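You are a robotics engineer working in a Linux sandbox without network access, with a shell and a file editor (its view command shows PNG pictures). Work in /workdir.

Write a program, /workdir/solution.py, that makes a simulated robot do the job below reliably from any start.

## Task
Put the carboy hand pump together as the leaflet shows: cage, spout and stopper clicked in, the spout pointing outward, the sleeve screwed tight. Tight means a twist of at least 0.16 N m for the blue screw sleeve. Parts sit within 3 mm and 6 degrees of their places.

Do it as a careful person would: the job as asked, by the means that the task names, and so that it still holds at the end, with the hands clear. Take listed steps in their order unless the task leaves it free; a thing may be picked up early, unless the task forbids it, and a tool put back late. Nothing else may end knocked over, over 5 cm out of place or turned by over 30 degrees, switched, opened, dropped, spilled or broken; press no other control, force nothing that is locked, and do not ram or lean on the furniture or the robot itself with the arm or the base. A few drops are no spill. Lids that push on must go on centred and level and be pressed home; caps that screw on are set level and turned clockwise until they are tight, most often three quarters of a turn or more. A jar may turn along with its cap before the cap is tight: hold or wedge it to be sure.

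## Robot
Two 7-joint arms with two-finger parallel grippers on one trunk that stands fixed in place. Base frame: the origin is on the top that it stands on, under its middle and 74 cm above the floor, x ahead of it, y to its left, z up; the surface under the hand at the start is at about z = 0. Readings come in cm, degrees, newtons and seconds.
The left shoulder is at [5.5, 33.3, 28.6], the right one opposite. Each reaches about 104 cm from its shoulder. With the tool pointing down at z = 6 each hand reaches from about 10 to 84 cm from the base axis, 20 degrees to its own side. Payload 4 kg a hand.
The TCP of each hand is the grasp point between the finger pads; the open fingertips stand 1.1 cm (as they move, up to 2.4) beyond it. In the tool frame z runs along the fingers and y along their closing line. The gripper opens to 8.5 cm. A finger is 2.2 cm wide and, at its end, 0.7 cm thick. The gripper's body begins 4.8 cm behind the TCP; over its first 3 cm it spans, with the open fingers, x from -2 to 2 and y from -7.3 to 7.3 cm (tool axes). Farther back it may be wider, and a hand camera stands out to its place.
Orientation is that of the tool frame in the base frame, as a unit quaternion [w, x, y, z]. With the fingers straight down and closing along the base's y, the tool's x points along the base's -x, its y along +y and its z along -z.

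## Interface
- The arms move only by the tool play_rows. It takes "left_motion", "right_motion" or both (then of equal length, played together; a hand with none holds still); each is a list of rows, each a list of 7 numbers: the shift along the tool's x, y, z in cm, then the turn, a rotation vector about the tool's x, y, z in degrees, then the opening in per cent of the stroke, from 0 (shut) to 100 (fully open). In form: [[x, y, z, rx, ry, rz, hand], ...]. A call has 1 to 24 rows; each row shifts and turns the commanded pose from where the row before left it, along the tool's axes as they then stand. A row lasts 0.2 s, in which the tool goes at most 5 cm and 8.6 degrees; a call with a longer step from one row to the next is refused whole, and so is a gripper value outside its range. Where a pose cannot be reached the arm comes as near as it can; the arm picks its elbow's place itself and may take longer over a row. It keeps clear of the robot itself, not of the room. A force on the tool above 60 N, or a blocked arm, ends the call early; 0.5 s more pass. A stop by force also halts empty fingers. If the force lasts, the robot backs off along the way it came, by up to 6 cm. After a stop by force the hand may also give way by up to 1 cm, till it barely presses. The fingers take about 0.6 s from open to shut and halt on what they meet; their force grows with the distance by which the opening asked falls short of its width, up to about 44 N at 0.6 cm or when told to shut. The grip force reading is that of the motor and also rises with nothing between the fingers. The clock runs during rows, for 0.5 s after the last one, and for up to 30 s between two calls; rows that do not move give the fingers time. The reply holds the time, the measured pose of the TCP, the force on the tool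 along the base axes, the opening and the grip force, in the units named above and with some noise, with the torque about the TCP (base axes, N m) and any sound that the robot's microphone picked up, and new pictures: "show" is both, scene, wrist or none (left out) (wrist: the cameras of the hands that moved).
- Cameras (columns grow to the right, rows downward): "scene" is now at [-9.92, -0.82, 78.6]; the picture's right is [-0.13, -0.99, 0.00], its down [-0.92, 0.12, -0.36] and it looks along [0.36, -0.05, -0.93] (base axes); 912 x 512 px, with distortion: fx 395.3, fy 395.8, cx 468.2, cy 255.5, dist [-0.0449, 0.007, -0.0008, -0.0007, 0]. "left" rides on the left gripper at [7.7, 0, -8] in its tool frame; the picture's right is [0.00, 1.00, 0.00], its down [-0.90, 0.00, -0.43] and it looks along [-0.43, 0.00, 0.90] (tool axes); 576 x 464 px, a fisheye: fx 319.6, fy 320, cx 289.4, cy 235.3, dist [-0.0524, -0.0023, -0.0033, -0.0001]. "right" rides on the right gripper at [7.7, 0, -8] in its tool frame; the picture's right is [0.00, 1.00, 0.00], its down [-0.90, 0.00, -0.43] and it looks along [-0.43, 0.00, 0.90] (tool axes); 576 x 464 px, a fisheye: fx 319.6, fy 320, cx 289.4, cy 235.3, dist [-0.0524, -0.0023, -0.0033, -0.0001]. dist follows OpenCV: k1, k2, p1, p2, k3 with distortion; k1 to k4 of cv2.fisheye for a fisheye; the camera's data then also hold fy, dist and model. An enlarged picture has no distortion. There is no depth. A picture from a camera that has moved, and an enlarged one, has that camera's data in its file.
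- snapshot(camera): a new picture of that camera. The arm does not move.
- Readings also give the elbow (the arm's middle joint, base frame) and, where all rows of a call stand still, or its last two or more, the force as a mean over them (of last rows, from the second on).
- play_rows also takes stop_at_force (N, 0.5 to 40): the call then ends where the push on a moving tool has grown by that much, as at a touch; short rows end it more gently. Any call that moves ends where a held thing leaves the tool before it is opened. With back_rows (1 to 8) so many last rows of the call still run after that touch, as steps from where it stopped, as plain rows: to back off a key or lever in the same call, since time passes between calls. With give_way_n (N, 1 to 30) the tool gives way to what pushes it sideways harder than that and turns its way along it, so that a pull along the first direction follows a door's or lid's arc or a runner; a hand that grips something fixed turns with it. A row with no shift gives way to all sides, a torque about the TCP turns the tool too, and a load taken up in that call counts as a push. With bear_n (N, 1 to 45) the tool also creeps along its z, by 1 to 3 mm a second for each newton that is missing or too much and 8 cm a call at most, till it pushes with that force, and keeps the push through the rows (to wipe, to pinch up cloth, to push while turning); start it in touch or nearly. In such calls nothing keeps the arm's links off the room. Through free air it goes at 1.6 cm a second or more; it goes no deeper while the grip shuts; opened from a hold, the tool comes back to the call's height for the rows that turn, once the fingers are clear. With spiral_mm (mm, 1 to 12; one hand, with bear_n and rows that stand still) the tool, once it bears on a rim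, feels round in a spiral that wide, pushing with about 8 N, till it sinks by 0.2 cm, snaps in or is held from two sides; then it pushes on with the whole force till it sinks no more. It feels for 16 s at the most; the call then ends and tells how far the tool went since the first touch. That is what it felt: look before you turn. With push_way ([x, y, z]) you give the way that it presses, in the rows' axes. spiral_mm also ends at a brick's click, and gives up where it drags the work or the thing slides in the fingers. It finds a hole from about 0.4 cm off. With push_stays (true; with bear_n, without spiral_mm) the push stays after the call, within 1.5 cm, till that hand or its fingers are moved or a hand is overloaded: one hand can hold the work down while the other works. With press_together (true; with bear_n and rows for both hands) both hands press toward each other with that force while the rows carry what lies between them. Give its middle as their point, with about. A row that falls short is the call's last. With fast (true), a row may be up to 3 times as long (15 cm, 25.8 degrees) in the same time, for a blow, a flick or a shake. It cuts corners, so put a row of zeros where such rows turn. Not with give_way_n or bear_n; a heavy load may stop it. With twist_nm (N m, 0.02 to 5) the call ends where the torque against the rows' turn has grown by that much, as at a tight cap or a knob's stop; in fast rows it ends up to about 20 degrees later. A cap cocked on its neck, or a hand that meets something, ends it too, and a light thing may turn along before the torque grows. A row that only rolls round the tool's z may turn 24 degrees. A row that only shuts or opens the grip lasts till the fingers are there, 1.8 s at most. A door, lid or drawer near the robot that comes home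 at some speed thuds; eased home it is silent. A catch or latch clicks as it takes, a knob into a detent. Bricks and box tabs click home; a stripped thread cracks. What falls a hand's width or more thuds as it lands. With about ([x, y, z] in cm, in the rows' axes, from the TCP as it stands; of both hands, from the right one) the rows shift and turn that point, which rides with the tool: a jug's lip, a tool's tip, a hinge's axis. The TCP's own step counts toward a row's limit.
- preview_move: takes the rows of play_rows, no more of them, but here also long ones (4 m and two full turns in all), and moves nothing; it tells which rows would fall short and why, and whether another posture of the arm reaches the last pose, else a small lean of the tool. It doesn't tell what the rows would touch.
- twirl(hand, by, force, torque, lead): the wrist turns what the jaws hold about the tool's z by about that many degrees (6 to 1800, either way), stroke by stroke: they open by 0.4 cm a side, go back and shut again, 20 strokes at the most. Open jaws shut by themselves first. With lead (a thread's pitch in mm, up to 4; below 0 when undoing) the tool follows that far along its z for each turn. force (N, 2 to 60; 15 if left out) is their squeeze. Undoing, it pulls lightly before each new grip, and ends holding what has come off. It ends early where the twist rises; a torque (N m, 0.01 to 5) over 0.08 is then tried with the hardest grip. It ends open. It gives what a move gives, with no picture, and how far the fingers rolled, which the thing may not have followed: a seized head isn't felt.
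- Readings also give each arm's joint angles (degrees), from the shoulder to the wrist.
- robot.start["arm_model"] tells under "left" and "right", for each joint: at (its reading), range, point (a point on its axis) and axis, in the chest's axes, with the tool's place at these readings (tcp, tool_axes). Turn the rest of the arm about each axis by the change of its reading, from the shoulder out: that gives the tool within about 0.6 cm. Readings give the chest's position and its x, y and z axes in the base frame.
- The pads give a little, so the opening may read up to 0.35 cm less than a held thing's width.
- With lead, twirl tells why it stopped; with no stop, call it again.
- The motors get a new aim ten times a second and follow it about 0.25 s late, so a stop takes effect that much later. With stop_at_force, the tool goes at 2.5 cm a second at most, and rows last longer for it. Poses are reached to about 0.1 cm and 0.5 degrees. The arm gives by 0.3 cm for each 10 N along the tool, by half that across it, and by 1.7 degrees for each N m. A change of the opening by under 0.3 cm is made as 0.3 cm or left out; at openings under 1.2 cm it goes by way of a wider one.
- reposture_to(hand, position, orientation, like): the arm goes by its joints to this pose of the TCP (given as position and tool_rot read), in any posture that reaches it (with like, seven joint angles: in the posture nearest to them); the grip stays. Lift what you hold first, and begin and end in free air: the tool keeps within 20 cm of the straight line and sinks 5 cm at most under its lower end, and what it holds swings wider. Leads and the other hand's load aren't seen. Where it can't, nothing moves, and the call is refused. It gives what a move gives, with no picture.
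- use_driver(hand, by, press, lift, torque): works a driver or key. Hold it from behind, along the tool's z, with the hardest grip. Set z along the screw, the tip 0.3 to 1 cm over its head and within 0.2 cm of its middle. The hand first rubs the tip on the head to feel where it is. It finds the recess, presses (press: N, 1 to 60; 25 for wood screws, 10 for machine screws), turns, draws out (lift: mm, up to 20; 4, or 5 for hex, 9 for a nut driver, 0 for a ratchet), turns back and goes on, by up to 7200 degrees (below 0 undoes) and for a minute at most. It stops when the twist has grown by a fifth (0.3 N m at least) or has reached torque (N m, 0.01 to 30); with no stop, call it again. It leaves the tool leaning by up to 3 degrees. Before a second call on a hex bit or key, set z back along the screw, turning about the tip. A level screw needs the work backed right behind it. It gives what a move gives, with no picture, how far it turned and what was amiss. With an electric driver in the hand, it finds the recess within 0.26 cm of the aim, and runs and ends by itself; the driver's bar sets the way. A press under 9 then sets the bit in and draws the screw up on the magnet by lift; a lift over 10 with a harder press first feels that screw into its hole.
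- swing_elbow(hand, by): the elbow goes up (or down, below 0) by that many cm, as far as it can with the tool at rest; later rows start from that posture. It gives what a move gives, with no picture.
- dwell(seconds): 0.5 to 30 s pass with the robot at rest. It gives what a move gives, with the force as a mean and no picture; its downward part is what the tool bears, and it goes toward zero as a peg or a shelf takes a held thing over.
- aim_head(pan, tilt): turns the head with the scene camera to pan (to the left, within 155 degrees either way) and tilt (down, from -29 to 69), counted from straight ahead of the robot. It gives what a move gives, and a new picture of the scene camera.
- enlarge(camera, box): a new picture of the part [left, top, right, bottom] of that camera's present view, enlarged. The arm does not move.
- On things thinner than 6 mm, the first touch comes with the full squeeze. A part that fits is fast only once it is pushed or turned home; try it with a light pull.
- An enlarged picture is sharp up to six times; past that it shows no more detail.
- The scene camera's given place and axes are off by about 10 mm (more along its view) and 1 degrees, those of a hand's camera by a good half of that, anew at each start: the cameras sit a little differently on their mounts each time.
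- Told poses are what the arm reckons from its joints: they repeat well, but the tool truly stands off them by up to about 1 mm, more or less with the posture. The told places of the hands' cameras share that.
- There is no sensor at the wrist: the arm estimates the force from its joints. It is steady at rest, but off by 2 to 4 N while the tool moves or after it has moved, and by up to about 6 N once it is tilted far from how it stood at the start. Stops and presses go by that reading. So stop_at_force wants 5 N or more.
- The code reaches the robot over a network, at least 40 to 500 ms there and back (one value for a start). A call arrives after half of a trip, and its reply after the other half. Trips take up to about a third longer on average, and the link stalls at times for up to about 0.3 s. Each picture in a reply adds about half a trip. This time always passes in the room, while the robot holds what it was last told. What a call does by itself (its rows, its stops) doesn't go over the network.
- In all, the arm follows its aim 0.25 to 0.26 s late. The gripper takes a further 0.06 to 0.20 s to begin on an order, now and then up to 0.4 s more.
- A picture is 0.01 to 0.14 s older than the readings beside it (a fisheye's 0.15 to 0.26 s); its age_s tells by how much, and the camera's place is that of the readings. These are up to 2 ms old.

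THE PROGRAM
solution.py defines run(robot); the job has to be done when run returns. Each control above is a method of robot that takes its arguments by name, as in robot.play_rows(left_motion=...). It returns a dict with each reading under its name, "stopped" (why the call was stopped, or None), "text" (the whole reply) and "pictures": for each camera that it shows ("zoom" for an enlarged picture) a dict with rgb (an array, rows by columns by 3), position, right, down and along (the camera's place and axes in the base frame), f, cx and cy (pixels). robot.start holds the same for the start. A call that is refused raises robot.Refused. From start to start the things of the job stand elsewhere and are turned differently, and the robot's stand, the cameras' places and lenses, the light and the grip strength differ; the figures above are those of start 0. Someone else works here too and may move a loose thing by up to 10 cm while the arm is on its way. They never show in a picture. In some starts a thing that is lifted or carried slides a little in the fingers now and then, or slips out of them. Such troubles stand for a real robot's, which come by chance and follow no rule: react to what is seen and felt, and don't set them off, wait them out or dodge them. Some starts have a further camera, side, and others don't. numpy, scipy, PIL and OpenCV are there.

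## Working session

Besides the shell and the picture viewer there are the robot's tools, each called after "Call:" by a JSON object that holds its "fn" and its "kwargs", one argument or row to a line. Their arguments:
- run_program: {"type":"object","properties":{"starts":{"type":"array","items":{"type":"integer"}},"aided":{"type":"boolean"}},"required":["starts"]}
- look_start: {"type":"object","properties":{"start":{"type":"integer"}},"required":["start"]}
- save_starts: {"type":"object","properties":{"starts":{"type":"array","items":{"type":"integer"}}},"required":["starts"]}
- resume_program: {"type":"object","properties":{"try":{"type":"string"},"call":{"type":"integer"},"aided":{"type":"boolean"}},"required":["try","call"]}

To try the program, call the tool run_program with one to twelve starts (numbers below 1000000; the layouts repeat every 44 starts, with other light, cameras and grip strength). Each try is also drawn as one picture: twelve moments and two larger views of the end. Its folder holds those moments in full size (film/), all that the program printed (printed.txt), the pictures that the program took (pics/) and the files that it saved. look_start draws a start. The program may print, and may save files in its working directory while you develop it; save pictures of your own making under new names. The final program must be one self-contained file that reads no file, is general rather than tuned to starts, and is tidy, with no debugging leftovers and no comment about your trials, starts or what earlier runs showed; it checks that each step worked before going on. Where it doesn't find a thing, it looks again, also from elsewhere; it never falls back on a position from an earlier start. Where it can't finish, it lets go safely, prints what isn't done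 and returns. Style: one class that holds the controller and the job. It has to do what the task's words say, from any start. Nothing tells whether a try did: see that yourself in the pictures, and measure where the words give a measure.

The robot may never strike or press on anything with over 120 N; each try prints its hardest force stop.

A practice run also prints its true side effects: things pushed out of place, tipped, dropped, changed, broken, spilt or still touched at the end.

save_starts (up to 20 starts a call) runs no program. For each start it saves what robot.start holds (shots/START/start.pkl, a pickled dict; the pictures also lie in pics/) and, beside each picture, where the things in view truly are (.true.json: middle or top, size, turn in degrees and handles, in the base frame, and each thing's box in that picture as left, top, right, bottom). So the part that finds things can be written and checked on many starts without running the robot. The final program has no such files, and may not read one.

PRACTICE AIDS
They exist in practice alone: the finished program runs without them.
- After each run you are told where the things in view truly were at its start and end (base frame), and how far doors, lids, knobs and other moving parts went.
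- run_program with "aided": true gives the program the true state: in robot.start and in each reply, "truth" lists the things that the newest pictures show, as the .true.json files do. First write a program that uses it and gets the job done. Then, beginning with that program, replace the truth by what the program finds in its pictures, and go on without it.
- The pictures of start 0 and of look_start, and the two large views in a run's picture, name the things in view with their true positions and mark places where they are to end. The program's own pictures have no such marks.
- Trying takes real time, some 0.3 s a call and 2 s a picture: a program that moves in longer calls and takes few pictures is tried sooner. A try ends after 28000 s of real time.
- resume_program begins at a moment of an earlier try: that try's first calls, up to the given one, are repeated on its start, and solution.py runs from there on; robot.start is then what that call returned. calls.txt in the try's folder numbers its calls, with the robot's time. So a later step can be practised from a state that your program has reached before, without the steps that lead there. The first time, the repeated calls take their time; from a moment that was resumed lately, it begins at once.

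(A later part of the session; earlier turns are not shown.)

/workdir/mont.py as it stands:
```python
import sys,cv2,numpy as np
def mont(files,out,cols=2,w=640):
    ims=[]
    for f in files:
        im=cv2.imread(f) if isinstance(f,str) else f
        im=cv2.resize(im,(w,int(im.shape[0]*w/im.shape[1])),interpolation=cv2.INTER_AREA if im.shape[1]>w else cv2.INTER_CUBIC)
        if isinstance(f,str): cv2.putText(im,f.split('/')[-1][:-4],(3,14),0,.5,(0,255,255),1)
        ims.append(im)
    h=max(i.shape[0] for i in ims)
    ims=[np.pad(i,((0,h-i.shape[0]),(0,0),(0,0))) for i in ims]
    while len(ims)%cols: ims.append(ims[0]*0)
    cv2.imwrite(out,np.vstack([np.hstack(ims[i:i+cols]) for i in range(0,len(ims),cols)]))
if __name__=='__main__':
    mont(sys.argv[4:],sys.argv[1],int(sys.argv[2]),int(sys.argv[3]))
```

```bash
cd /workdir; for r in 160 89; do grep SEAT runs/042_start$r/log.txt | sed 's/array//g; s/np.float64//g; s/  */ /g' | cut -c1-150; done; W=160 ./lg 042_start160 360 440 | head -40; echo; W=160 ./lg 042_start116 425 470 | head -30
```

```text
[105] SEAT#47 valve [-0.05 0.01 0.14 0.08 0.18 -0. ] q 0.89 share 0.72 ('true', ([0.02, 0.03, 7.1 ]), 0, 'yaw', -75.0, 'bodytilt', 0)
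[130] SEAT#54 cage [-0. -0.02 0.15 0.53 0.16 -0. ] q 0.91 share 0.51 ('true', ([ 0.01, -0.06, 7.4 ]), 0, 'yaw', -133.0, 'bodytilt', 0)
[168] SEAT#62 bellows [-0. 0.02 0.02 0.36 0.19 -0. ] q 0.72 share 0.88 ('true', ([0.02, 0.03, 8.3 ]), 0, 'yaw', 30.0, 'bodytilt', 0)
[192] SEAT#69 top [-0.03 0. 0.13 0.39 0.04 -0. ] q 0.81 share 0.72 ('true', ([-0.08, 0.04, 11.7 ]), 0, 'yaw', 60.0, 'bodytilt', 0)
[222] SEAT#76 sleeve [-0.01 -0.03 0.03 -0.08 0.22 -0. ] q 0.88 share 0.81 ('true', ([0.12, 0.03, 9.6 ]), 0, 'yaw', -57.0, 'bodytilt', 0)
[339] SEAT#92 sleeve [ 0.06 -0.03 0.06 -0.03 -0.33 0. ] q 0.76 share 0.81 ('true', ([0.13, 0.01, 8.7 ]), 0, 'yaw', -56.0, 'bodytilt', 0)
[482] SEAT#126 spout [-0.02 0.02 -0.09 0.01 -0.92 -0.79] q 0.90 share 0.80 ('true', ([8.56, 0.02, 8.5 ]), 0, 'yaw', -1.0, 'bodytilt', 0)
[566] SEAT#141 stopper [-0.03 0.01 0.15 -0.12 -0.2 0. ] q 0.97 share 0.66 ('true', ([-4.82, -0.05, 5.9 ]), 0, 'yaw', -156.0, 'bodytilt', 0)
[194] SEAT#57 valve [-0.03 -0.04 0.12 -0.05 -0.33 0. ] q 0.91 share 0.79 ('true', ([-0.01, 0.06, 7.1 ]), 0, 'yaw', 79.0, 'bodytilt', 0)
[218] SEAT#64 cage [ 0.04 0.01 0.16 0.04 -0.31 0. ] q 0.91 share 0.53 ('true', ([ 0.06, -0.02, 7.4 ]), 0, 'yaw', -12.0, 'bodytilt', 0)
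[262] SEAT#72 bellows [ 0.03 0.02 -0.03 -0.09 -0.3 -0. ] q 0.70 share 0.92 ('true', ([ 0.06, -0.02, 8.3 ]), 0, 'yaw', -174.0, 'bodytilt', 0)
[286] SEAT#79 top [ 0.02 -0.03 0.01 -0.25 0.17 -0. ] q 0.92 share 0.87 ('true', ([ 0.12, -0.1 , 11.7 ]), 0, 'yaw', 104.0, 'bodytilt', 0)
[313] SEAT#86 sleeve [-0.02 0.01 0.05 -0.16 0.12 -0. ] q 0.90 share 0.76 ('true', ([-0. , 0.07, 9.6 ]), 0, 'yaw', 43.0, 'bodytilt', 0)
[429] SEAT#102 sleeve [ 0.03 0.05 0.13 0.02 -0.26 0. ] q 0.71 share 0.83 ('true', ([0. , 0.03, 8.7 ]), 0, 'yaw', 43.0, 'bodytilt', 0)
[570] SEAT#128 spout [ 0. -0. -0.04 0.08 -1.54 0.46] q 0.88 share 0.85 ('true', ([8.56, 0.11, 8.5 ]), 0, 'yaw', 1.0, 'bodytilt', 0)
[663] SEAT#145 stopper [-0.04 -0. 0.15 -0.19 -0.94 0. ] q 0.93 share 0.72 ('true', ([-4.78, 0.06, 5.9 ]), 0, 'yaw', -115.0, 'bodytilt', 0)
[361] see#94 l spout 1 [76.53 -3.09 0.53] yaw 89 lean 0 q 0.88 share 0.55 sc 18.0 err [0.09 0.06 0.03 0.29]
[371] glide left off [-0.03 0.01 0.02] F [1.5 0.5 -1.8] w 1.2
[372] glide left off [-0.03 0.04 0.09] F [0.9 1.6 -0.2] w 1.2
[376] unseen#97 spout
[377] PRINT spout: the spout is not where it was
[377] SETBACK
[383] STEP spout
[391] leaflet (([43., 15.]), 88) trays [(([26., -4.]), 80), (([71.5, -1.]), 90)] [([44.0, 24.8], -2.0), ([25.8, -3.8], -10.0), ([71.7, -1.0], -1.0)]
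[398] see#107 r spout 72 [76.83 -3.07 0.71] yaw 125 lean 7 q 0.88 share 0.45 sc 17.5 err [0.61 -0.23 0.91 1.67]
[407] see#116 l spout 72 [46.37 -37.16 1.18] yaw 115 lean 16 q 0.54 share 0.23 sc 3.8 err [-29.84 -34.32 1.38 -7.56]
[416] see#117 r spout 1 [76.64 -3.14 0.67] yaw 124 lean 7 q 0.90 share 0.68 sc 18.8 err [0.42 -0.3 0.87 0.69]
[416] see#117 r spout 93 [76.66 -3.12 0.65] yaw 124 lean 7 q 0.91 share 0.48 sc 19.9 err [0.44 -0.28 0.85 0.67]
[416] PLAN spout 40 ('left', 'cost 3.4 pitch 15', ([0.14, 0. , 6.85]), ([0., 0., -75.]), 4) 0.3s
[421] see#118 r body 1 [51.35 -4.91 0.05] yaw -132 lean 0 q 0.67 share 0.88 sc 41.4 err [-0.03 -0.02 0.05 0.07]
[421] see#118 r body 24 [51.35 -4.91 0.01] yaw -132 lean 0 q 0.68 share 0.88 sc 42.5 err [-0.03 -0.02 0.01 -0.01]
[427] glide right off [-0.04 0.02 -0.01] F [-0.5 0. -1.6] w 5.96
[430] see#119 r body 1 [51.39 -4.9 0.] yaw 153 lean 0 q 0.69 share 0.87 sc 45.0 err [0.02 0.09 0. 0.27]
[430] see#119 r body 24 [51.38 -4.9 -0.01] yaw 153 lean 0 q 0.69 share 0.89 sc 43.6 err [0.02 0.09 -0.01 0.25]
[430] MOVED [0.03 0.04 -0.06 0.02 -0.14 -0.03]
[430] PLAN spout 40 ('left', 'cost 2.0 pitch 15', ([0.14, 0. , 6.85]), None, 4) 0.1s
[430] PICK spout left open 2.5 pitch 15 lean 22
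[439] see#120 l spout 1 [76.64 -3.19 0.67] yaw 123 lean 7 q 0.93 share 0.51 sc 18.9 err [0.42 -0.35 0.87 0.56]

[425] see#110 r spout 1 [76.62 -3.05 0.57] yaw 89 lean 0 q 0.75 share 0.56 sc 13.0 err [0.18 0. 0.07 -0.25]
[436] glide right off [0.11 -0.05 0.] F [0.3 1.4 1.8] w 1.2
[437] glide right off [0.08 -0.01 0.18] F [0.2 -0.2 3.3] w 1.2
[441] unseen#113 spout
[446] PRINT spout: the spout is not where it was
[446] SETBACK
[452] STEP spout
[460] leaflet (([43.5, 15.]), 88) trays [(([26., -4.]), 80)] [([44.0, 24.8], -2.0), ([25.8, -3.8], -10.0), ([71.7, -0.9], -1.0)]
```

```bash
cd /workdir; W=200 ./lg 042_start84 465 495 'held#' | head -30; echo; W=160 ./lg 042_start89 450 540 'route' | head -60; echo;  W=160 ./lg 042_start127 180 205 'route' | head -30
```

```text
[466] glide right off [-0.04 -0.03 0.05] F [1.1 -0.2 -0.9] w 2.0
[467] glide right off [0.13 0.02 -0.02] F [0.9 -0.5 -0.5] w 2.0
[470] see#103 r stopper 1 [19.16 -34. 1.2] yaw 0 lean 90 q 0.90 share 0.89 sc 4.7 err [0.06 0.01 0.] tilt 90/90
[470] see#103 r stopper 26 [19.16 -34. 1.2] yaw 0 lean 90 q 0.90 share 0.89 sc 4.7 err [0.06 0.01 0.] tilt 90/90
[470] unseen#103 stopper
[470] PUT [19. -34. 1.2] 90
[470] PLAN stopper 28 ('right', 'cost 7.5 pitch 45', ([-1.91, 0. , 2.78]), ([0., 0., 165.]), 5) 40.6s
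[471] route right [28.57 -8.95 16.74] [47 14 0 120 0 46 -2] 4 0.2s
[473] REFUSED reposture_to was refused: it found no way there; nothing moved [62.37429617387433, 12.73430304563646, -1.1000092531119198e-14, 124.93380427430714, -156.02628778212215, -98.51074834763298
[475] REFUSED reposture_to was refused: it found no way there; nothing moved [62.37429617387433, 12.73430304563646, -1.1000092531119198e-14, 124.93380427430714, -156.02628778212215, -98.51074834763298
[477] REFUSED reposture_to was refused: it found no way there; nothing moved [62.37429617387433, 12.73430304563646, -1.1000092531119198e-14, 124.93380427430714, -156.02628778212215, -98.51074834763298
[477] PRINT stopper: reposture_to was refused: it found no way there; nothing moved
[477] SETBACK
[479] STEP stopper
[479] route right [21.96 -33.88 11.12] [-2 14 0 140 1 41 2] 4 0.1s
[489] see#104 r stopper 1 [19.08 -34.03 1.13] yaw -180 lean 90 q 0.94 share 0.82 sc 6.8 err [-0.02 -0.03 -0.07] tilt 90/90
[489] see#104 r stopper 26 [19.07 -34.03 1.13] yaw -180 lean 90 q 0.94 share 0.81 sc 6.8 err [-0.03 -0.03 -0.07] tilt 90/90
[489] see#104 r stopper 1 [20.73 -34.03 0.32] yaw 0 lean 0 q 0.60 share 0.74 sc 2.4 err [0.63 -0.03 0.12] tilt 0/90
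[489] PLAN stopper 28 ('right', 'cost 7.8 pitch 45', ([-1.91, 0. , 2.78]), ([0., 0., 165.]), 5) 34.7s
[490] route right [28.57 -8.95 16.74] [47 14 0 120 0 46 -2] 4 0.1s
[495] see#105 r body 1 [28.68 -8.92 0.1] yaw -91 lean 0 q 0.78 share 0.70 sc 65.2 err [-0.02 0.07 0.1 -0.53]

[451] see#105 r body 1 [29.56 -6.41 0.01] yaw -102 lean 0 q 0.75 share 0.88 sc 54.8 err [0.07 -0.02 0.01 0.01]
[451] see#105 r body 24 [29.55 -6.4 0.03] yaw -102 lean 0 q 0.75 share 0.89 sc 55.4 err [0.07 -0.01 0.03 0.04]
[451] MOVED [0.1 -0.05 -0.03 0.13 0.11 0.35]
[451] PLAN spout 40 ('right', 'cost 1.8 pitch 15', ([0.14, 0. , 6.85]), None, 4) 0.1s
[451] PICK spout right open 2.5 pitch 15 lean 15
[460] see#106 r spout 1 [27.88 -35.65 0.54] yaw -2 lean 0 q 0.92 share 0.73 sc 19.6 err [0.03 -0.06 0.04 0.42]
[464] play_rows {} ['stopped in row 7 (right hand): the held thing left the tool; the commanded pose is now the measured one']
[464] glide right STOP off [-0.05 -0.03 0.01] F [-0.1 -1.7 0.6] w 0.0
[464] PRINT spout: the spout has slipped
[464] SETBACK
[470] STEP spout
[479] leaflet (([45., -8.]), 0) trays [(([22.5, 13.5]), 6), (([30., -31.]), 0)] [([54.5, -7.7], -92.0), ([29.9, -30.9], -92.0), ([22.6, 13.7], -84.0)]
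[480] see#109 r spout 93 [21.14 -35.46 2.09] yaw -36 lean 100 q 0.95 share 0.68 sc 23.1 err [-2.28 -3.37 2.19 0.74]
[482] see#111 l spout 93 [20.97 -36.02 1.72] yaw -36 lean 99 q 0.94 share 0.63 sc 22.3 err [-2.45 -3.93 1.82 0.33]
[494] see#117 r spout 1 [21.02 -35.43 2.09] yaw -35 lean 100 q 0.76 share 0.68 sc 14.4 err [-2.4 -3.34 2.19 1.15]
[494] see#117 r spout 93 [21.09 -35.42 2.1] yaw -35 lean 98 q 0.90 share 0.57 sc 20.3 err [-2.33 -3.33 2.2 -0.09]
[494] unseen#117 spout
[494] PLAN spout 0 None 0.0s
[494] PICK spout right open 2.5 pitch 60 lean 40
[498] see#118 r spout 1 [21.1 -35.46 2.12] yaw -35 lean 98 q 0.89 share 0.34 sc 19.6 err [-2.32 -3.37 2.22 0.63]
[503] held#119 spout w 1.2 (([0.01, -0. , -0.07, -0.18, 0.23, -0.14]), 'q 0.79', 'err [-2.32 -3.38 2.24 0.78]')
[510] held#120 spout w 1.2 (([0.03, -0.02, -0.01, -0.14, -0.19, 0.02]), 'q 0.68', 'err [-0.07 -0.03 0.05 0.44]')
[512] glide right STOP off [-0.1 -0.03 0.49] F [0.2 -2.6 0.4] w 1.2
[513] bear right 9 {'spiral_mm': 5} moved [-0.65 -0.09 -1.63] F [-2.3 -7.6 7.1] other [0.6 1.3 -0.5]
[515] glide right off [0.12 0.18 -0.24] F [-0.6 -3.1 0.7] w 2.24
[517] see#121 r spout 1 [27.15 -35.78 0.51] yaw 2 lean 0 q 0.77 share 0.61 sc 15.9 err [-0.1 -0.07 0.01 -0.13]
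[517] see#121 r spout 93 [27.16 -35.77 0.49] yaw 2 lean 0 q 0.77 share 0.66 sc 15.8 err [-0.1 -0.06 -0.01 -0.15]
[517] PUT [27.88 -35.65 0.54] 0
[517] PLAN spout 40 ('right', 'cost 1.9 pitch 15', ([0.14, 0. , 6.85]), None, 4) 0.1s
[517] PICK spout right open 2.5 pitch 15 lean 15
[526] see#122 r spout 1 [27.25 -35.76 0.51] yaw 2 lean 0 q 0.92 share 0.73 sc 19.6 err [-0.01 -0.05 0.01 0.27]
[535] see#123 r body 1 [29.53 -6.37 0.1] yaw -102 lean 0 q 0.91 share 0.85 sc 45.7 err [0.04 0.02 0.1 -0.17]

[180] held#61 bellows w 4.37 (([0.05, -0.01, 0.01, 0.01, 0.29, 0.]), 'q 0.84', 'err [-0. 0.02 0.] tilt 0/0')
[182] glide left off [-0.02 -0.01 -0.12] F [-1. 0.4 -0.3] w 4.37
[183] glide left STOP off [-0.01 0.04 0.58] F [-0.1 1. 0.4] w 4.37
[187] see#62 l body 1 [49.17 8. 0.02] yaw 180 lean 0 q 0.74 share 0.80 sc 61.7 err [-0.04 -0. 0.02 -0.02]
[188] SEAT#63 bellows [0.04 -0.02 0.07 0.12 0.04 -0.] q 0.69 share 0.80 ('true', ([0.11, -0.1 , 8.3]), 0, 'yaw', 165.0, 'bodytilt', 0)
[188] STEP top
[188] PLAN top 71 ('left', 'cost 0.2 pitch 0', ([-0. , 0. , 3.91]), None, None) 0.1s
[188] PICK top left open 5.4 pitch 0 lean 0
[193] see#64 l top 1 [28.19 11.98 0.44] yaw 0 lean 0 q 0.89 share 0.79 sc 20.1 err [0.79 1.77 -0.01] tilt 0/0
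[196] PRINT top: the fingers missed the top
[196] SETBACK
[202] STEP top
```

```bash
cd /workdir; W=160 ./lg 042_start160 339 377 | head -40; echo; W=160 ./lg 042_start116 395 425 | head -30; echo ...; W=160 ./lg 042_start116 460 600 'route|held#|body' | head -50; sed -n '1,141p' src/f_job.py
```

```text
[339] SEAT#92 sleeve [0.06 -0.03 0.06 -0.03 -0.33 0.] q 0.76 share 0.81 ('true', ([0.13, 0.01, 8.7]), 0, 'yaw', -56.0, 'bodytilt', 0)
[339] STEP spout
[351] see#93 r spout 1 [76.56 -3.11 0.53] yaw 89 lean 0 q 0.83 share 0.60 sc 16.4 err [0.11 0.04 0.03 -0.02]
[351] see#93 r spout 93 [76.55 -3.1 0.53] yaw 89 lean 0 q 0.83 share 0.59 sc 16.4 err [0.11 0.05 0.03 0.02]
[351] PLAN spout 22 None 0.1s
[351] PLAN spout 22 ('left', 'cost 3.5 pitch 30', ([0.77, 0. , 6.73]), ([0., 0., -75.]), 4) 0.3s
[351] PICK spout left open 2.5 pitch 60 lean 60
[361] see#94 l spout 1 [76.53 -3.09 0.53] yaw 89 lean 0 q 0.88 share 0.55 sc 18.0 err [0.09 0.06 0.03 0.29]
[371] glide left off [-0.03 0.01 0.02] F [1.5 0.5 -1.8] w 1.2
[372] glide left off [-0.03 0.04 0.09] F [0.9 1.6 -0.2] w 1.2
[376] unseen#97 spout
[377] PRINT spout: the spout is not where it was
[377] SETBACK

[400] WIND True [(3, 2.0, 0.14, -0.07), (8, 2.4, 0.25, -0.14), (8, 3.1, 0.24, -0.19), (3, 3.1, 0.41, -0.22), (3, 3.1, 0.37, -0.2), (3, 3.4, 0.72, -0.48), (3, 5.
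[401] glide right off [0.48 -0.32 -0.17] F [-0.1 0. 0.8] w 7.59
[405] see#107 r body 1 [52.1 -5.29 -0.] yaw -137 lean 0 q 0.77 share 0.76 sc 59.0 err [-0. -0.07 -0. 0.31]
[406] SEAT#108 sleeve [0.05 -0.04 0.12 0.12 -0.58 -0.] q 0.71 share 0.79 ('true', ([-0.01, -0.01, 8.7]), 0, 'yaw', 155.0, 'bodytilt', 0)
[406] STEP spout
[418] see#109 r spout 1 [76.51 -3.09 0.52] yaw 89 lean 0 q 0.69 share 0.56 sc 11.2 err [0.07 -0.04 0.02 0.05]
[418] see#109 r spout 93 [76.51 -3.09 0.52] yaw 89 lean 0 q 0.68 share 0.55 sc 11.1 err [0.07 -0.04 0.02 0.06]
[418] PLAN spout 22 None 0.1s
[418] PLAN spout 44 ('right', 'cost 2.5 pitch 30', ([0.77, 0. , 6.73]), None, 7) 0.1s
[418] PICK spout right open 2.5 pitch 60 lean 60
[425] see#110 r spout 1 [76.62 -3.05 0.57] yaw 89 lean 0 q 0.75 share 0.56 sc 13.0 err [0.18 0. 0.07 -0.25]
...
[460] leaflet (([43.5, 15.]), 88) trays [(([26., -4.]), 80)] [([44.0, 24.8], -2.0), ([25.8, -3.8], -10.0), ([71.7, -0.9], -1.0)]
[482] leaflet (([45. , 15.5]), 90) trays [(([26., -4.]), 80), (([71.5, -1.]), 90)] [([44.0, 24.8], -2.0), ([25.8, -3.8], -10.0), ([71.7, -0.9], -1.0)]
[491] leaflet (([45., 15.]), 90) trays [(([26., -4.]), 80), (([72., -1.]), 88)] [([44.0, 24.8], -2.0), ([25.8, -3.8], -10.0), ([71.7, -0.9], -1.0)]
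[500] leaflet (([45. , 15.5]), 92) trays [(([26., -4.]), 80), (([72., -1.]), 88)] [([44.0, 24.8], -2.0), ([25.8, -3.8], -10.0), ([71.7, -0.9], -1.0)]
[515] leaflet (([44.5, 15.5]), 88) trays [(([26., -4.]), 80), (([72., -1.]), 90)] [([44.0, 24.8], -2.0), ([25.8, -3.8], -10.0), ([71.7, -0.9], -1.0)]
[531] leaflet (([43.5, 15.]), 88) trays [(([26., -4.]), 80), (([72., -1.]), 90)] [([44.0, 24.8], -2.0), ([25.8, -3.8], -10.0), ([71.7, -0.9], -1.0)]
[540] leaflet (([44., 15.]), 88) trays [(([26., -4.]), 80), (([72., -1.]), 90)] [([44.0, 24.8], -2.0), ([25.8, -3.8], -10.0), ([71.7, -0.9], -1.0)]
[542] see#169 l spout 72 [9.57 -38.16 0.1] yaw -97 lean 0 q 0.55 share 0.34 sc 4.3 err [-66.66 -35.28 0.2 113.48]
[543] see#170 l spout 72 [8.98 -42.88 0.1] yaw 83 lean 0 q 0.61 share 0.43 sc 4.4 err [-67.24 -40.01 0.2 -67.01]
[544] see#171 l spout 93 [76.91 -2.98 0.72] yaw 150 lean 6 q 0.77 share 0.52 sc 15.8 err [0.68 -0.11 0.82 0.24]
[545] see#172 l spout 93 [76.9 -2.98 0.72] yaw 150 lean 6 q 0.78 share 0.51 sc 16.2 err [0.67 -0.11 0.82 0.23]
[553] see#173 r spout 1 [76.62 -3.08 0.65] yaw 150 lean 6 q 0.71 share 0.60 sc 12.0 err [0.39 -0.21 0.75 0.22]
[553] see#173 r spout 93 [76.62 -3.09 0.65] yaw 150 lean 6 q 0.70 share 0.60 sc 11.9 err [0.39 -0.21 0.75 0.25]
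[553] PLAN spout 80 ('right', 'cost 2.1 pitch 15', ([0.14, 0. , 6.85]), None, 7) 0.2s
[553] PICK spout right open 2.5 pitch 15 lean 21
[557] see#174 r spout 1 [76.67 -3.13 0.66] yaw 150 lean 6 q 0.73 share 0.36 sc 10.0 err [0.45 -0.25 0.76 -0.39]
[573] SIDE#176 False [0.19 0.1 0.01 -0.01 0.51 0.47] q 0.82 err [0.04 -0.04 -0. -0.38] prior err [0.11 0.16 -0.02 -0.85]
[588] glide right off [-0.09 0.03 0.03] F [0.1 -0.1 2.3] w 1.2
[589] glide right STOP off [0.04 0.01 0.62] F [0.1 1.1 3.9] w 1.2
[590] bear right 12 {} moved [0.02 0.01 -0.02] F [-1.6 0.1 11.] other [2.9 2. -1.6]
[591] bear right 18 {} moved [0.02 0.01 -0.02] F [-3.9 -1.2 18.2] other [3.5 2.6 -1.7]
[592] bear right 24 {} moved [0.04 0.01 0.01] F [-5.7 -2.2 23.8] other [4.5 3.2 -1.8]
[593] play_rows {'bear_n': 30} ['heard: snap']
[593] bear right 30 {} moved [-0.01 -0.01 -0.11] F [-8.7 -3.6 30.9] other [5.4 3.5 -1.7]
[594] glide right off [-0.08 0. -0.89] F [-4.4 -1.3 14.7] w 1.2
[596] glide right off [0.02 -0.04 -0.52] F [1.4 0.6 0.4] w 2.16
    # Planning

    def picks(self, name, fitting=True):
        """The ways to take a part up, the best first. After setbacks, tighter ones count and the order is shaken."""
        found, pose, luck = [], self.poses[name], np.random.default_rng(self.setbacks)
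        pose = raised(pose, max(0, self.floor(pose) - self.surface(name)[:, 2].min()))
        for hand in OTHER:
            obstacles = np.r_[self.obstacles([name]), self.parked(OTHER[hand])]
            for grip in grips(name, fitting):
                poses = twins(name, pose) @ grip.pose
                hover = max(4, self.surface(name)[:, 2].max() - poses[:, 2, 3].max() + 4.9)
                for spare in (1.3, .6):
                    stance = self.stance(hand, poses, [grip.width + spare, grip.width + .2], obstacles, hover,
                                         sideways(name, grip.pose), least=.1 - .3 * ramp(self.setbacks, 1, 5))
                    if stance:
                        cost = grip.drawback + stance.cost + 2 * (1.3 - spare) + luck.random() * self.setbacks / 2
                        found.append(Record(cost=cost, hand=hand, grip=grip, stance=stance, like=stance.joints,
                                            opening=grip.width + spare))
                        break
        return sorted(found, key=lambda pick: pick.cost)

    def steadied(self, name):
        """Whether the work at this part's seat needs the other hand."""
        return name in ('spout', 'stopper') or name == 'sleeve' and name in self.fitted

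    def workplace(self, hand, name, body, least=.12):
        """The other hand's stance, if it is needed, and what is then in this hand's way; None if there is no room."""
        obstacles = self.obstacles([name], body=body)
        if not self.steadied(name):
            return None, np.r_[obstacles, self.parked(OTHER[hand])]
        poses, width = steadying(name)
        column = limb(*carry(body, [(PARTS[name].seat[0, 3], 0, z) for z in (20, 40)]), 6.5)
        hold = self.stance(OTHER[hand], [body @ pose for pose in poses], [width + 1.6],
                           np.r_[obstacles, self.parked(hand), column], 6, along=True, least=least)
        if hold is None:
            return None
        coming = arm_spheres(self.arms[OTHER[hand]], *forward(self.arms[OTHER[hand]], hold.above)) + [0, 0, 0, 2]
        return hold, np.r_[obstacles, coming, self.arm_at(OTHER[hand], hold.joints, 3, hold.pose) + [0, 0, 0, .4]]

    def placing(self, hand, name, grip, body, obstacles, like, least=.12):
        """The stance in which the hand has this grip on the part in its seat; None if there is none."""
        seats = twins(name, body @ self.fitted.get(name, PARTS[name].seat))
        return self.stance(hand, seats @ grip.pose, [grip.width + .9, grip.width + .1], obstacles,
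                           min(PARTS[name].entry + 3, 6 if name in self.fitted else np.inf),
                           roll=grip.roll, least=least, like=like)

    def pump_goals(self, turns):
        """Poses in which the pump may stand, turned by one of these angles, and the trouble of bringing it there."""
        body = self.poses['body']
        yield 0, body
        around, pump = self.obstacles(['body']), spheres(self.surface('body', np.eye(4))[::7], .3)
        around = around[(norm(around[:, :2] - body[:2, 3], axis=1) < 27) & (around[:, 2] < 20)]
        steps = [np.r_[x, y, 0, 0, 0, turn] for x, y, turn in product([-8, -4, 0, 4], [-8, -4, 0, 4, 8], turns)]
        for trouble, step in sorted(((1 + abs(step[5]) / 180 + norm(step[:2]) / 3, step) for step in steps),
                                    key=lambda entry: entry[0])[1:]:
            if self.on_table(nudge(body, step)[:3, 3]) and all(
                    sphere_gap(np.c_[carry(nudge(body, step * share), pump[:, :3]), pump[:, 3]], around) > .5
                    for share in (1, .75, .5, .25)):
                yield trouble, nudge(body, step)

    def plan(self, name, options, reluctance=1):
        """The best of these hands and grips for work at the part's seat, and where the pump has to stand for it."""
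        best, pump = None, spheres(self.surface('body', np.eye(4)), .03)
        seats = twins(name, self.fitted.get(name, PARTS[name].seat))
        options = [each for each in options
                   if any(gripper_gap(pose, each.grip.width + .9, pump, -1) > .1 for pose in seats @ each.grip.pose)]
        for trouble, body in self.pump_goals(range(-165, 166, 15) if self.steadied(name) else ()) if options else ():
            if best and trouble * reluctance + options[0].cost + .7 >= best.cost:
                break
            for hand in OTHER:
                own = [option for option in options if option.hand == hand]
                place = own and self.workplace(hand, name, body)
                for option in own if place else ():
                    cost = trouble * reluctance + option.cost + (place[0].cost if place[0] else 0)
                    if best and cost >= best.cost:
                        break
                    stance = self.placing(hand, name, option.grip, body, place[1], option.like)
                    if stance and (best is None or cost + stance.cost < best.cost):
                        best = Record(cost=cost + stance.cost, option=option, hand=hand, stance=stance, hold=place[0],
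                                      body=body if trouble else None)
        return best

    def arrange(self, name, options):
        """Plans work at the part's seat and brings the pump to where that needs it; None if there is no way."""
        for reluctance in (1, 4, 10, 30):
            plan = self.plan(name, options(), reluctance)
            if plan is None or plan.body is None:
                return plan
            self.move_pump(plan.body)
        raise Setback('the pump does not come to stand right')

    def arrange_empty(self, name, some_grips):
        """The plan for work on a part that is in its seat, with one of these grips."""
        options = [Record(cost=grip.drawback, hand=hand, grip=grip, like=None)
                   for grip in sorted(some_grips, key=lambda grip: grip.drawback) for hand in OTHER]
        plan = self.arrange(name, lambda: options)
        if plan is None:
            raise Setback(f'no hand can get at the {name}')
        return plan

    def free_spots(self, name, landing, near):
        """This landing of the part at free places, the near ones first."""
        if name == 'spout' and lean_of(landing) < 1:
            return [] if self.stand is None else self.stand @ TURNS[::2]
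        obstacles, size = self.obstacles([name]), np.ptp(SKINS[name], axis=0).max() / 2
        obstacles, spots = obstacles[obstacles[:, 2] < 12], []
        for place in sorted(grid(np.arange(18, 76, 2.), np.arange(-50, 51, 2.)), key=lambda spot: norm(spot - near)):
            gap = (norm(obstacles[:, :2] - place[:2], axis=1) - obstacles[:, 3]).min()
            if (gap > size + 4 and all(norm(place - spot) > 7 for spot in spots)
                    and all(self.on_table(place + offset) for offset in grid([-5, 5], [-5, 5]))):
                spots.append(place)
        return [shift(*place[:2], self.floor(shift(*place))) @ turn @ landing
                for place in spots[:8] for turn in TURNS[:1 if abs(landing[2, 2]) > .99 else None:2]]

    def relocations(self, name, below=np.inf):
        """The ways to take a loose part up and set it down at a free place, leaning less than this."""
        pose, picks = self.poses[name], self.picks(name, False)
        clutter = {hand: np.r_[self.obstacles([name]), self.parked(OTHER[hand])] for hand in OTHER}
        for landing in landings(name, pose):
            ways = {}
            for pick in picks if lean_of(landing) < below else ():
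                kind = pick.hand, pick.grip.width, *np.round(pick.grip.pose[2, :3], 2)
                if kind not in ways and can_land(name, landing, pick.grip):
                    ways[kind] = pick
            for goal in self.free_spots(name, landing, pose[:3, 3]) if ways else ():
                for way in ways.values():
                    widths = way.grip.width + 1, way.grip.width + .1
                    stance = self.stance(way.hand, twins(name, goal) @ way.grip.pose, widths, clutter[way.hand], 5)
                    if stance and stance.cost < 2 + self.setbacks:
                        yield way, goal
                        break

    def within_reach(self, name, pose):
        """Whether one grip would seat the part, or else turn it further upright, if it rested in this pose."""
        now, lean, self.poses[name] = self.poses[name], lean_of(self.poses[name]), pose
        handy = lean > 30 and any(self.relocations(name, lean - 30)) or self.plan(name, self.picks(name))
        self.poses[name] = now
        return bool(handy)

    # Handling parts
```

```bash
cd /workdir/dev; cat show.py; cat rp.py; sed -n '358,417p' ../src/e_class.py | sed -n '4,70p'; sed -n '507,584p' ../src/e_class.py
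```

```text
from rp import *
def show(run,ks,cols=4,size=400):
    E={}
    for e in entries(run): E.setdefault(e['view']['k'],[]).append(e)
    ims=[]; F=files(run)
    for k in ks:
        if k not in E or E[k][0]['kind']=='snap' and len(E[k])==1: im=cv2.imread(F[k])
        else:
            e=max(E[k],key=lambda e:(e['q'] or 0)-(e['kind']=='snap')); v=view_of(e)
            f=fit_edges(v,solids_of(e),e['pose'],[1e-3]*6,others=others_of(e),reach=.05)
            im=overlay(v,f,size*1.5/v.rgb.shape[0],f"{e['name']} {e['q'] or 0:.2f}")
        cv2.imwrite(f'/tmp/k{k}.png',im); ims.append(f'/tmp/k{k}.png')
    os.system(f'python3 /workdir/mont.py /tmp/m.png {cols} {size} '+' '.join(ims))
if __name__=='__main__': show(sys.argv[1],list(map(int,sys.argv[4:])),int(sys.argv[2]),int(sys.argv[3]))
import pickle,sys,numpy as np,cv2,glob,json,os
sys.path.insert(0,'/workdir')
from mont import mont
np.set_printoptions(precision=2,suppress=True,linewidth=200)
open('/tmp/all_src.py','w').write(_src:=''.join(open(f).read() for f in sorted(glob.glob('/workdir/src/*.py'))))
exec(compile(_src,'/tmp/all_src.py','exec'))
def files(run):
    F=sorted(glob.glob(f'/workdir/runs/{run}/pics/*.png'),key=lambda f:int(os.path.basename(f).split('_')[0]))
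    first=os.path.basename(F[0]).split('_')[0]
    resumed='RESUME=None' not in open(f'/workdir/runs/{run}/solution.py').read() and first!='000' and not os.path.exists(f'/workdir/runs/{run}/nofirst')
    return [f for f in F if not os.path.basename(f).startswith(first if resumed or run=='019_start2' else '000')]
def entries(run):
    F=files(run)
    for e in pickle.load(open(f'/workdir/runs/{run}/log.pkl','rb')):
        e['file']=F[e['view']['k']] if 'k' in e['view'] else None; e['run']=run
        yield e
def view_of(e):
    e['view'].setdefault('grippers',[(e['view']['tcp'],e['view']['width'])])
    return Record(**e['view'],rgb=np.float32(cv2.imread(e['file'])[...,::-1]*e['gain']))
def overlay(view,fit,scale=1,text=''):
    im=np.uint8(np.clip(view.rgb[...,::-1],0,255)).copy(); im=cv2.resize(im,None,fx=scale,fy=scale,interpolation=cv2.INTER_CUBIC)
    if hasattr(fit,'points'):
        for p,h in zip(project(view,carry(fit.pose,fit.points)),fit.hit):
            cv2.circle(im,tuple(np.int32(((p+.5)*scale-.5)*16)),20,(0,255,0) if h>.5 else (0,200,255),-1,cv2.LINE_AA,4)
    cv2.putText(im,text,(4,22),0,.7,(0,255,255),2)
    return im
def solids_of(e):
    return SHAPES[e['name']]+([s for n,T in e['fitted'].items() for s in placed(T,SHAPES[n])] if e['name']=='body' else [])
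def others_of(e):
    return [s for l in e['held'].values() if l and l[0]!=e['name'] for s in placed(l[1],SHAPES[l[0]])]
def stub(e):
    s=PumpFitter.__new__(PumpFitter); s.fitted=e['fitted']; s.stand=e.get('stand'); s.trays=[]; s.calibrated={'left','right'}
    s.poses={}; s.screens=lambda name,eye,place:others_of(e)+(s.fixtures() if name in('spout','stopper') else []); return s
_H={'valve':2,'cage':2.6,'bellows':4.6,'top':3.7,'sleeve':5.3,'stopper':2}
def error(name,pose,T):
    if name in _H:
        c=[0,0,_H[name]/2]; return np.r_[carry(pose,c)-carry(T,c),abs(lean_of(pose)-lean_of(T))]
    return difference(T,pose)[[0,1,2,5]]
def snap_from(png,gain=None):
    j=json.load(open(png[:-3]+'json')); rgb=cv2.imread(png)[...,::-1]
    told=shift(*j['position']); told[:3,:3]=Rotation.from_matrix(np.transpose([j[k] for k in('right','down','along')])).as_matrix()
    M=shift(7.7,0,-8); M[:3,:3]=Rotation.from_matrix(np.transpose([[0,1,0],[-.9,0,-.43],[-.43,0,.9]])).as_matrix()
    v=Record(rgb=np.float32(rgb*white_balance(rgb)),tcp=told@inverse(M),width=8.5,told=told,eye=told,focal=np.array([j['f'],j.get('fy',j['f'])]),centre=np.array([j['cx'],j['cy']]),dist=j.get('dist'))
    v.grippers=[(v.tcp,8.5)]
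    lit = cv2.erode(np.uint8(cv2.blur(v.rgb.max(2), (5, 5)) > 14), np.ones((7, 7), np.uint8))
    v.valid=np.float32(lit*~finger_mask(v)); v.maps=colour_maps(v); return v
def fitter(run,call=None):
    F=sorted(glob.glob(f'/workdir/runs/{run}/state_*.pkl'),key=lambda f:int(f.split('_')[-1][:-4]))
    st=pickle.load(open(f'/workdir/runs/{run}/state_{call}.pkl' if call else F[-1],'rb'))
    R=Record(start=pickle.load(open('/workdir/shots/0/start.pkl','rb')))
    s=PumpFitter(R); st.pop('rest',0); vars(s).update(st); s.setbacks=0
    if isinstance(s.clicked,dict): s.clicked={k for k,v in s.clicked.items() if v}
    for h in OTHER: s.state[h+'_joint angles']=s.rest(h)
    return s

    def recognise(self, view, name, guesses, reach):
        """The best fit of the part near one of the guessed poses; None if the view does not show it.

        After a setback a part may well be upside down, and one that fits badly is also tried as propped on something.
        """
        solids, maps, middle = self.solids(name), colour_maps(view, 4), MIDDLES[name]
        others = self.screens(name, view.eye[:3, 3], carry(guesses[0], middle))
        blind = .5 * np.float32(finger_mask(view, 4) | (silhouette(view, others, 4) > 0))
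        evidence = [np.maximum(image, blind) for image in maps[PARTS[name].colour]]
        if name == 'body' and self.fitted:
            evidence = [np.max([image, *evidence, *maps['red'], *maps['pale']], 0) for image in maps['white']]

        def match(pose, distance):
            return match_colour(view, evidence, solids, pose, distance)

        def fit_from(pose, _, share, propped=False):
            turn = 10 if name in ('body', 'spout') or abs(pose[2, 2]) < .99 else .1
            lift = .05 if name in ('body', 'spout') else .12
            slack = [1, 1, lift, .2, .2, turn] if view.hand in self.calibrated else [1, 1, 1, 2, 2, turn]
            fit = fit_edges(view, solids, pose, [2, 2, 2, 20, 20, 20] if propped else slack, others=others)
            if name == 'bellows' and 45 < lean_of(pose) < 135:
                fit.quality += RIB_ALLOWANCE
            odds = .65 if propped else 1 if lean_of(pose) < 135 else 1.05 if self.setbacks else .65
            fit.share, fit.merit = share, fit.score * (1 + max(share, 0)) * odds
            return fit

        def best_pose():
            return max(fits, key=lambda fit: fit.merit).pose

        matches = sorted((match(guess, reach) for guess in guesses), key=lambda each: -each[1])
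        if len(guesses) == 1:
            fits = [fit_from(*match(matches[0][0], 1)), fit_from(guesses[0], *match(guesses[0], .2)[1:])]
        else:
            leans, floor = [round(lean_of(each[0]) / 10) for each in matches], self.floor(guesses[0] @ shift(*middle))
            matches = [match(raised(pose, self.floor(pose @ shift(*middle)) - floor), 1)
                       for rank, (pose, *_) in enumerate(matches) if rank < 4 or leans.index(leans[rank]) == rank]
            fits = [fit_from(*each) for each in matches if each[2] > .15]
            if name == 'body' and any(fit.quality > .4 for fit in fits):
                lugs = fit_turn(view, solids, best_pose(), others)
                fits = [fit_from(lugs.pose, *match(lugs.pose, .2)[1:])] if lugs.score > 2 else []
            if fits and lean_of(best_pose()) > 10:
                fits.append(fit_from(*match(turned_about(best_pose(), middle, z=180), 1)))
            if fits and lean_of(best_pose()) > 10 and name != 'spout':
                fits.append(fit_from(*match(self.guesses(name, carry(best_pose(), middle))[0], .2)))
        quality = max((fit.quality for fit in fits if fit.share > .2), default=0)
        if self.setbacks and name != 'body' and 0 < quality < .75:
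            ends = [turned_about(best_pose(), middle, z=turn) for turn in ((0,) if name == 'spout' else (0, 180))]
            tilted = [fit_from(*match(raised(turned_about(pose, middle, x, y), .5), 1), propped=True)
                      for pose in ends for x, y in product((0, 14, -14), repeat=2)]
            fits += [fit for fit in tilted if -.6 < self.surface(name, fit.pose)[:, 2].min() < 1.6]
        return best_fit(fit for fit in fits if fit.quality > (.5 if fit.share > .15 else .72))

    def guesses(self, name, place):
        """All the ways in which the part may rest with its middle at this place."""
        spot = shift(place[0], place[1])
        poses = [raised(spot @ rest, self.floor(spot)) for rest in resting_poses(name)]
    def patches(self, view, colour):
        """The patches of this colour that the view shows on the table, beside the pump: their places and sizes."""
        found = []
        for image in view.maps[colour]:
            mask = cv2.morphologyEx(np.uint8(image > .5), cv2.MORPH_CLOSE, np.ones((3, 3), np.uint8))
            count, labels, boxes, middles = cv2.connectedComponentsWithStats(mask)
            for label in range(1, count):
                place = on_level(view, middles[label], 1.5 if colour == 'red' else 3.5)
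                scale = norm(place - view.eye[:3, 3]) / view.focal[0]
                area, size = boxes[label, 4] * scale ** 2, boxes[label, 2:4].max() * scale
                if not (.7 if colour == 'red' else 3) < area < 130 or size > 18 or not self.on_table(place):
                    continue
                sight = np.linspace(place, view.eye[:3, 3], 90)
                if 'body' in self.poses and cdist(sight, self.surface('body')).min() < .5:
                    continue
                patch = labels == label
                near, far = (cv2.dilate(np.uint8(patch), np.ones((span, span), np.uint8)) for span in (3, 7))
                grey = view.maps['light'] * view.maps['neutral']
                stands_out = colour != 'white' or grey[patch].mean() > 1.22 * np.percentile(grey[far > near], 70)
                if stands_out and view.valid[patch].mean() > .6 and area > size * .6 * (colour == 'white'):
                    found.append(Record(view=view, place=place, size=size))
        return found

    def search(self, views, names):
        """Looks for these parts among the coloured patches of the views, and notes those that it finds."""
        for colour in ('blue', 'pale', 'white', 'red'):
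            wanted, found = [name for name in names if PARTS[name].colour == colour], []
            seen = [self.surface(name) for name in self.poses if PARTS[name].colour == colour]
            for patch in sorted((patch for view in views if wanted for patch in self.patches(view, colour)),
                                key=lambda patch: norm(patch.place - patch.view.eye[:3, 3]) - patch.size):
                if any(norm(each - patch.place, axis=1).min() < min(2.2, 14 - patch.size) for each in seen):
                    continue
                close = self.zoom(patch.view.hand, patch.place[None], patch.size / 2 + 3)
                for name in wanted:
                    fit = self.recognise(close, name, self.guesses(name, patch.place), 7)
                    if fit and fit.quality > .62 and fit.share > .3 and self.on_table(fit.pose[:3, 3]):
                        seen.append(self.surface(name, fit.pose))
                        merit = fit.quality * (1 + fit.share) - norm(seen[-1] - patch.place, axis=1).min() / 20
                        found.append(Record(name=name, pose=fit.pose, points=seen[-1], merit=merit))
            for find in sorted(found, key=lambda each: -each.merit):
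                if find.name not in self.poses and all(cdist(find.points, self.surface(each)).min(1).mean() > 1
                                                       for each in self.poses):
                    self.note_pose(find.name, find.pose)

    def go_and_look(self, hand, x, y, height=36):
        """Takes a hand to an overview with its camera aimed about at (x, y) and gives its picture."""
        poses = [shift(x, y, height) @ tool(heading) @ shift(6) for heading in range(0, 360, 15)]
        joints, strain = postures(self.arms[hand], poses)
        strain += np.array([abs(wrap(heading)) / 45 for heading in range(0, 360, 15)])[:, None]
        row, column = np.unravel_index(strain.argmin(), strain.shape)
        if not np.isfinite(strain[row, column]):
            raise Setback(f'the {hand} hand cannot look there')
        self.travel(hand, joints[row, column], poses[row])
        return self.snapshot(hand)

    def survey(self, names):
        """Finds the furniture and these parts, from more places if need be."""
        for name in names:
            self.poses.pop(name, None)
        views = []
        for hand in sorted(OTHER, key=lambda hand: self.side(hand) * self.tcp(hand)[1, 3]):
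            views.append(self.go_and_look(hand, 34, self.side(hand) * 19))
        self.find_furniture(views)
        self.search(views, names)
        for hand, x, y in (('right', 60, -8), ('left', 60, 12), ('right', 36, -40), ('left', 36, 40),
                           ('right', 28, -2), ('left', 28, 2), ('right', 60, -35), ('left', 60, 35)):
            missing = [name for name in names if name not in self.poses]
            if not missing and self.leaflet is not None:
                return
            try:
                self.park(OTHER[hand])
                views.append(self.go_and_look(hand, x, y))
            except Setback:
                continue
            self.find_furniture(views)
            self.search(views[-1:], missing)

    def calibrate(self, hand):
```

```bash
cd /workdir/dev; python3 show.py 042_start116 4 330 113 114 115 116 117 118 119 120 121 122 123 124
```

```text
(no output)
```

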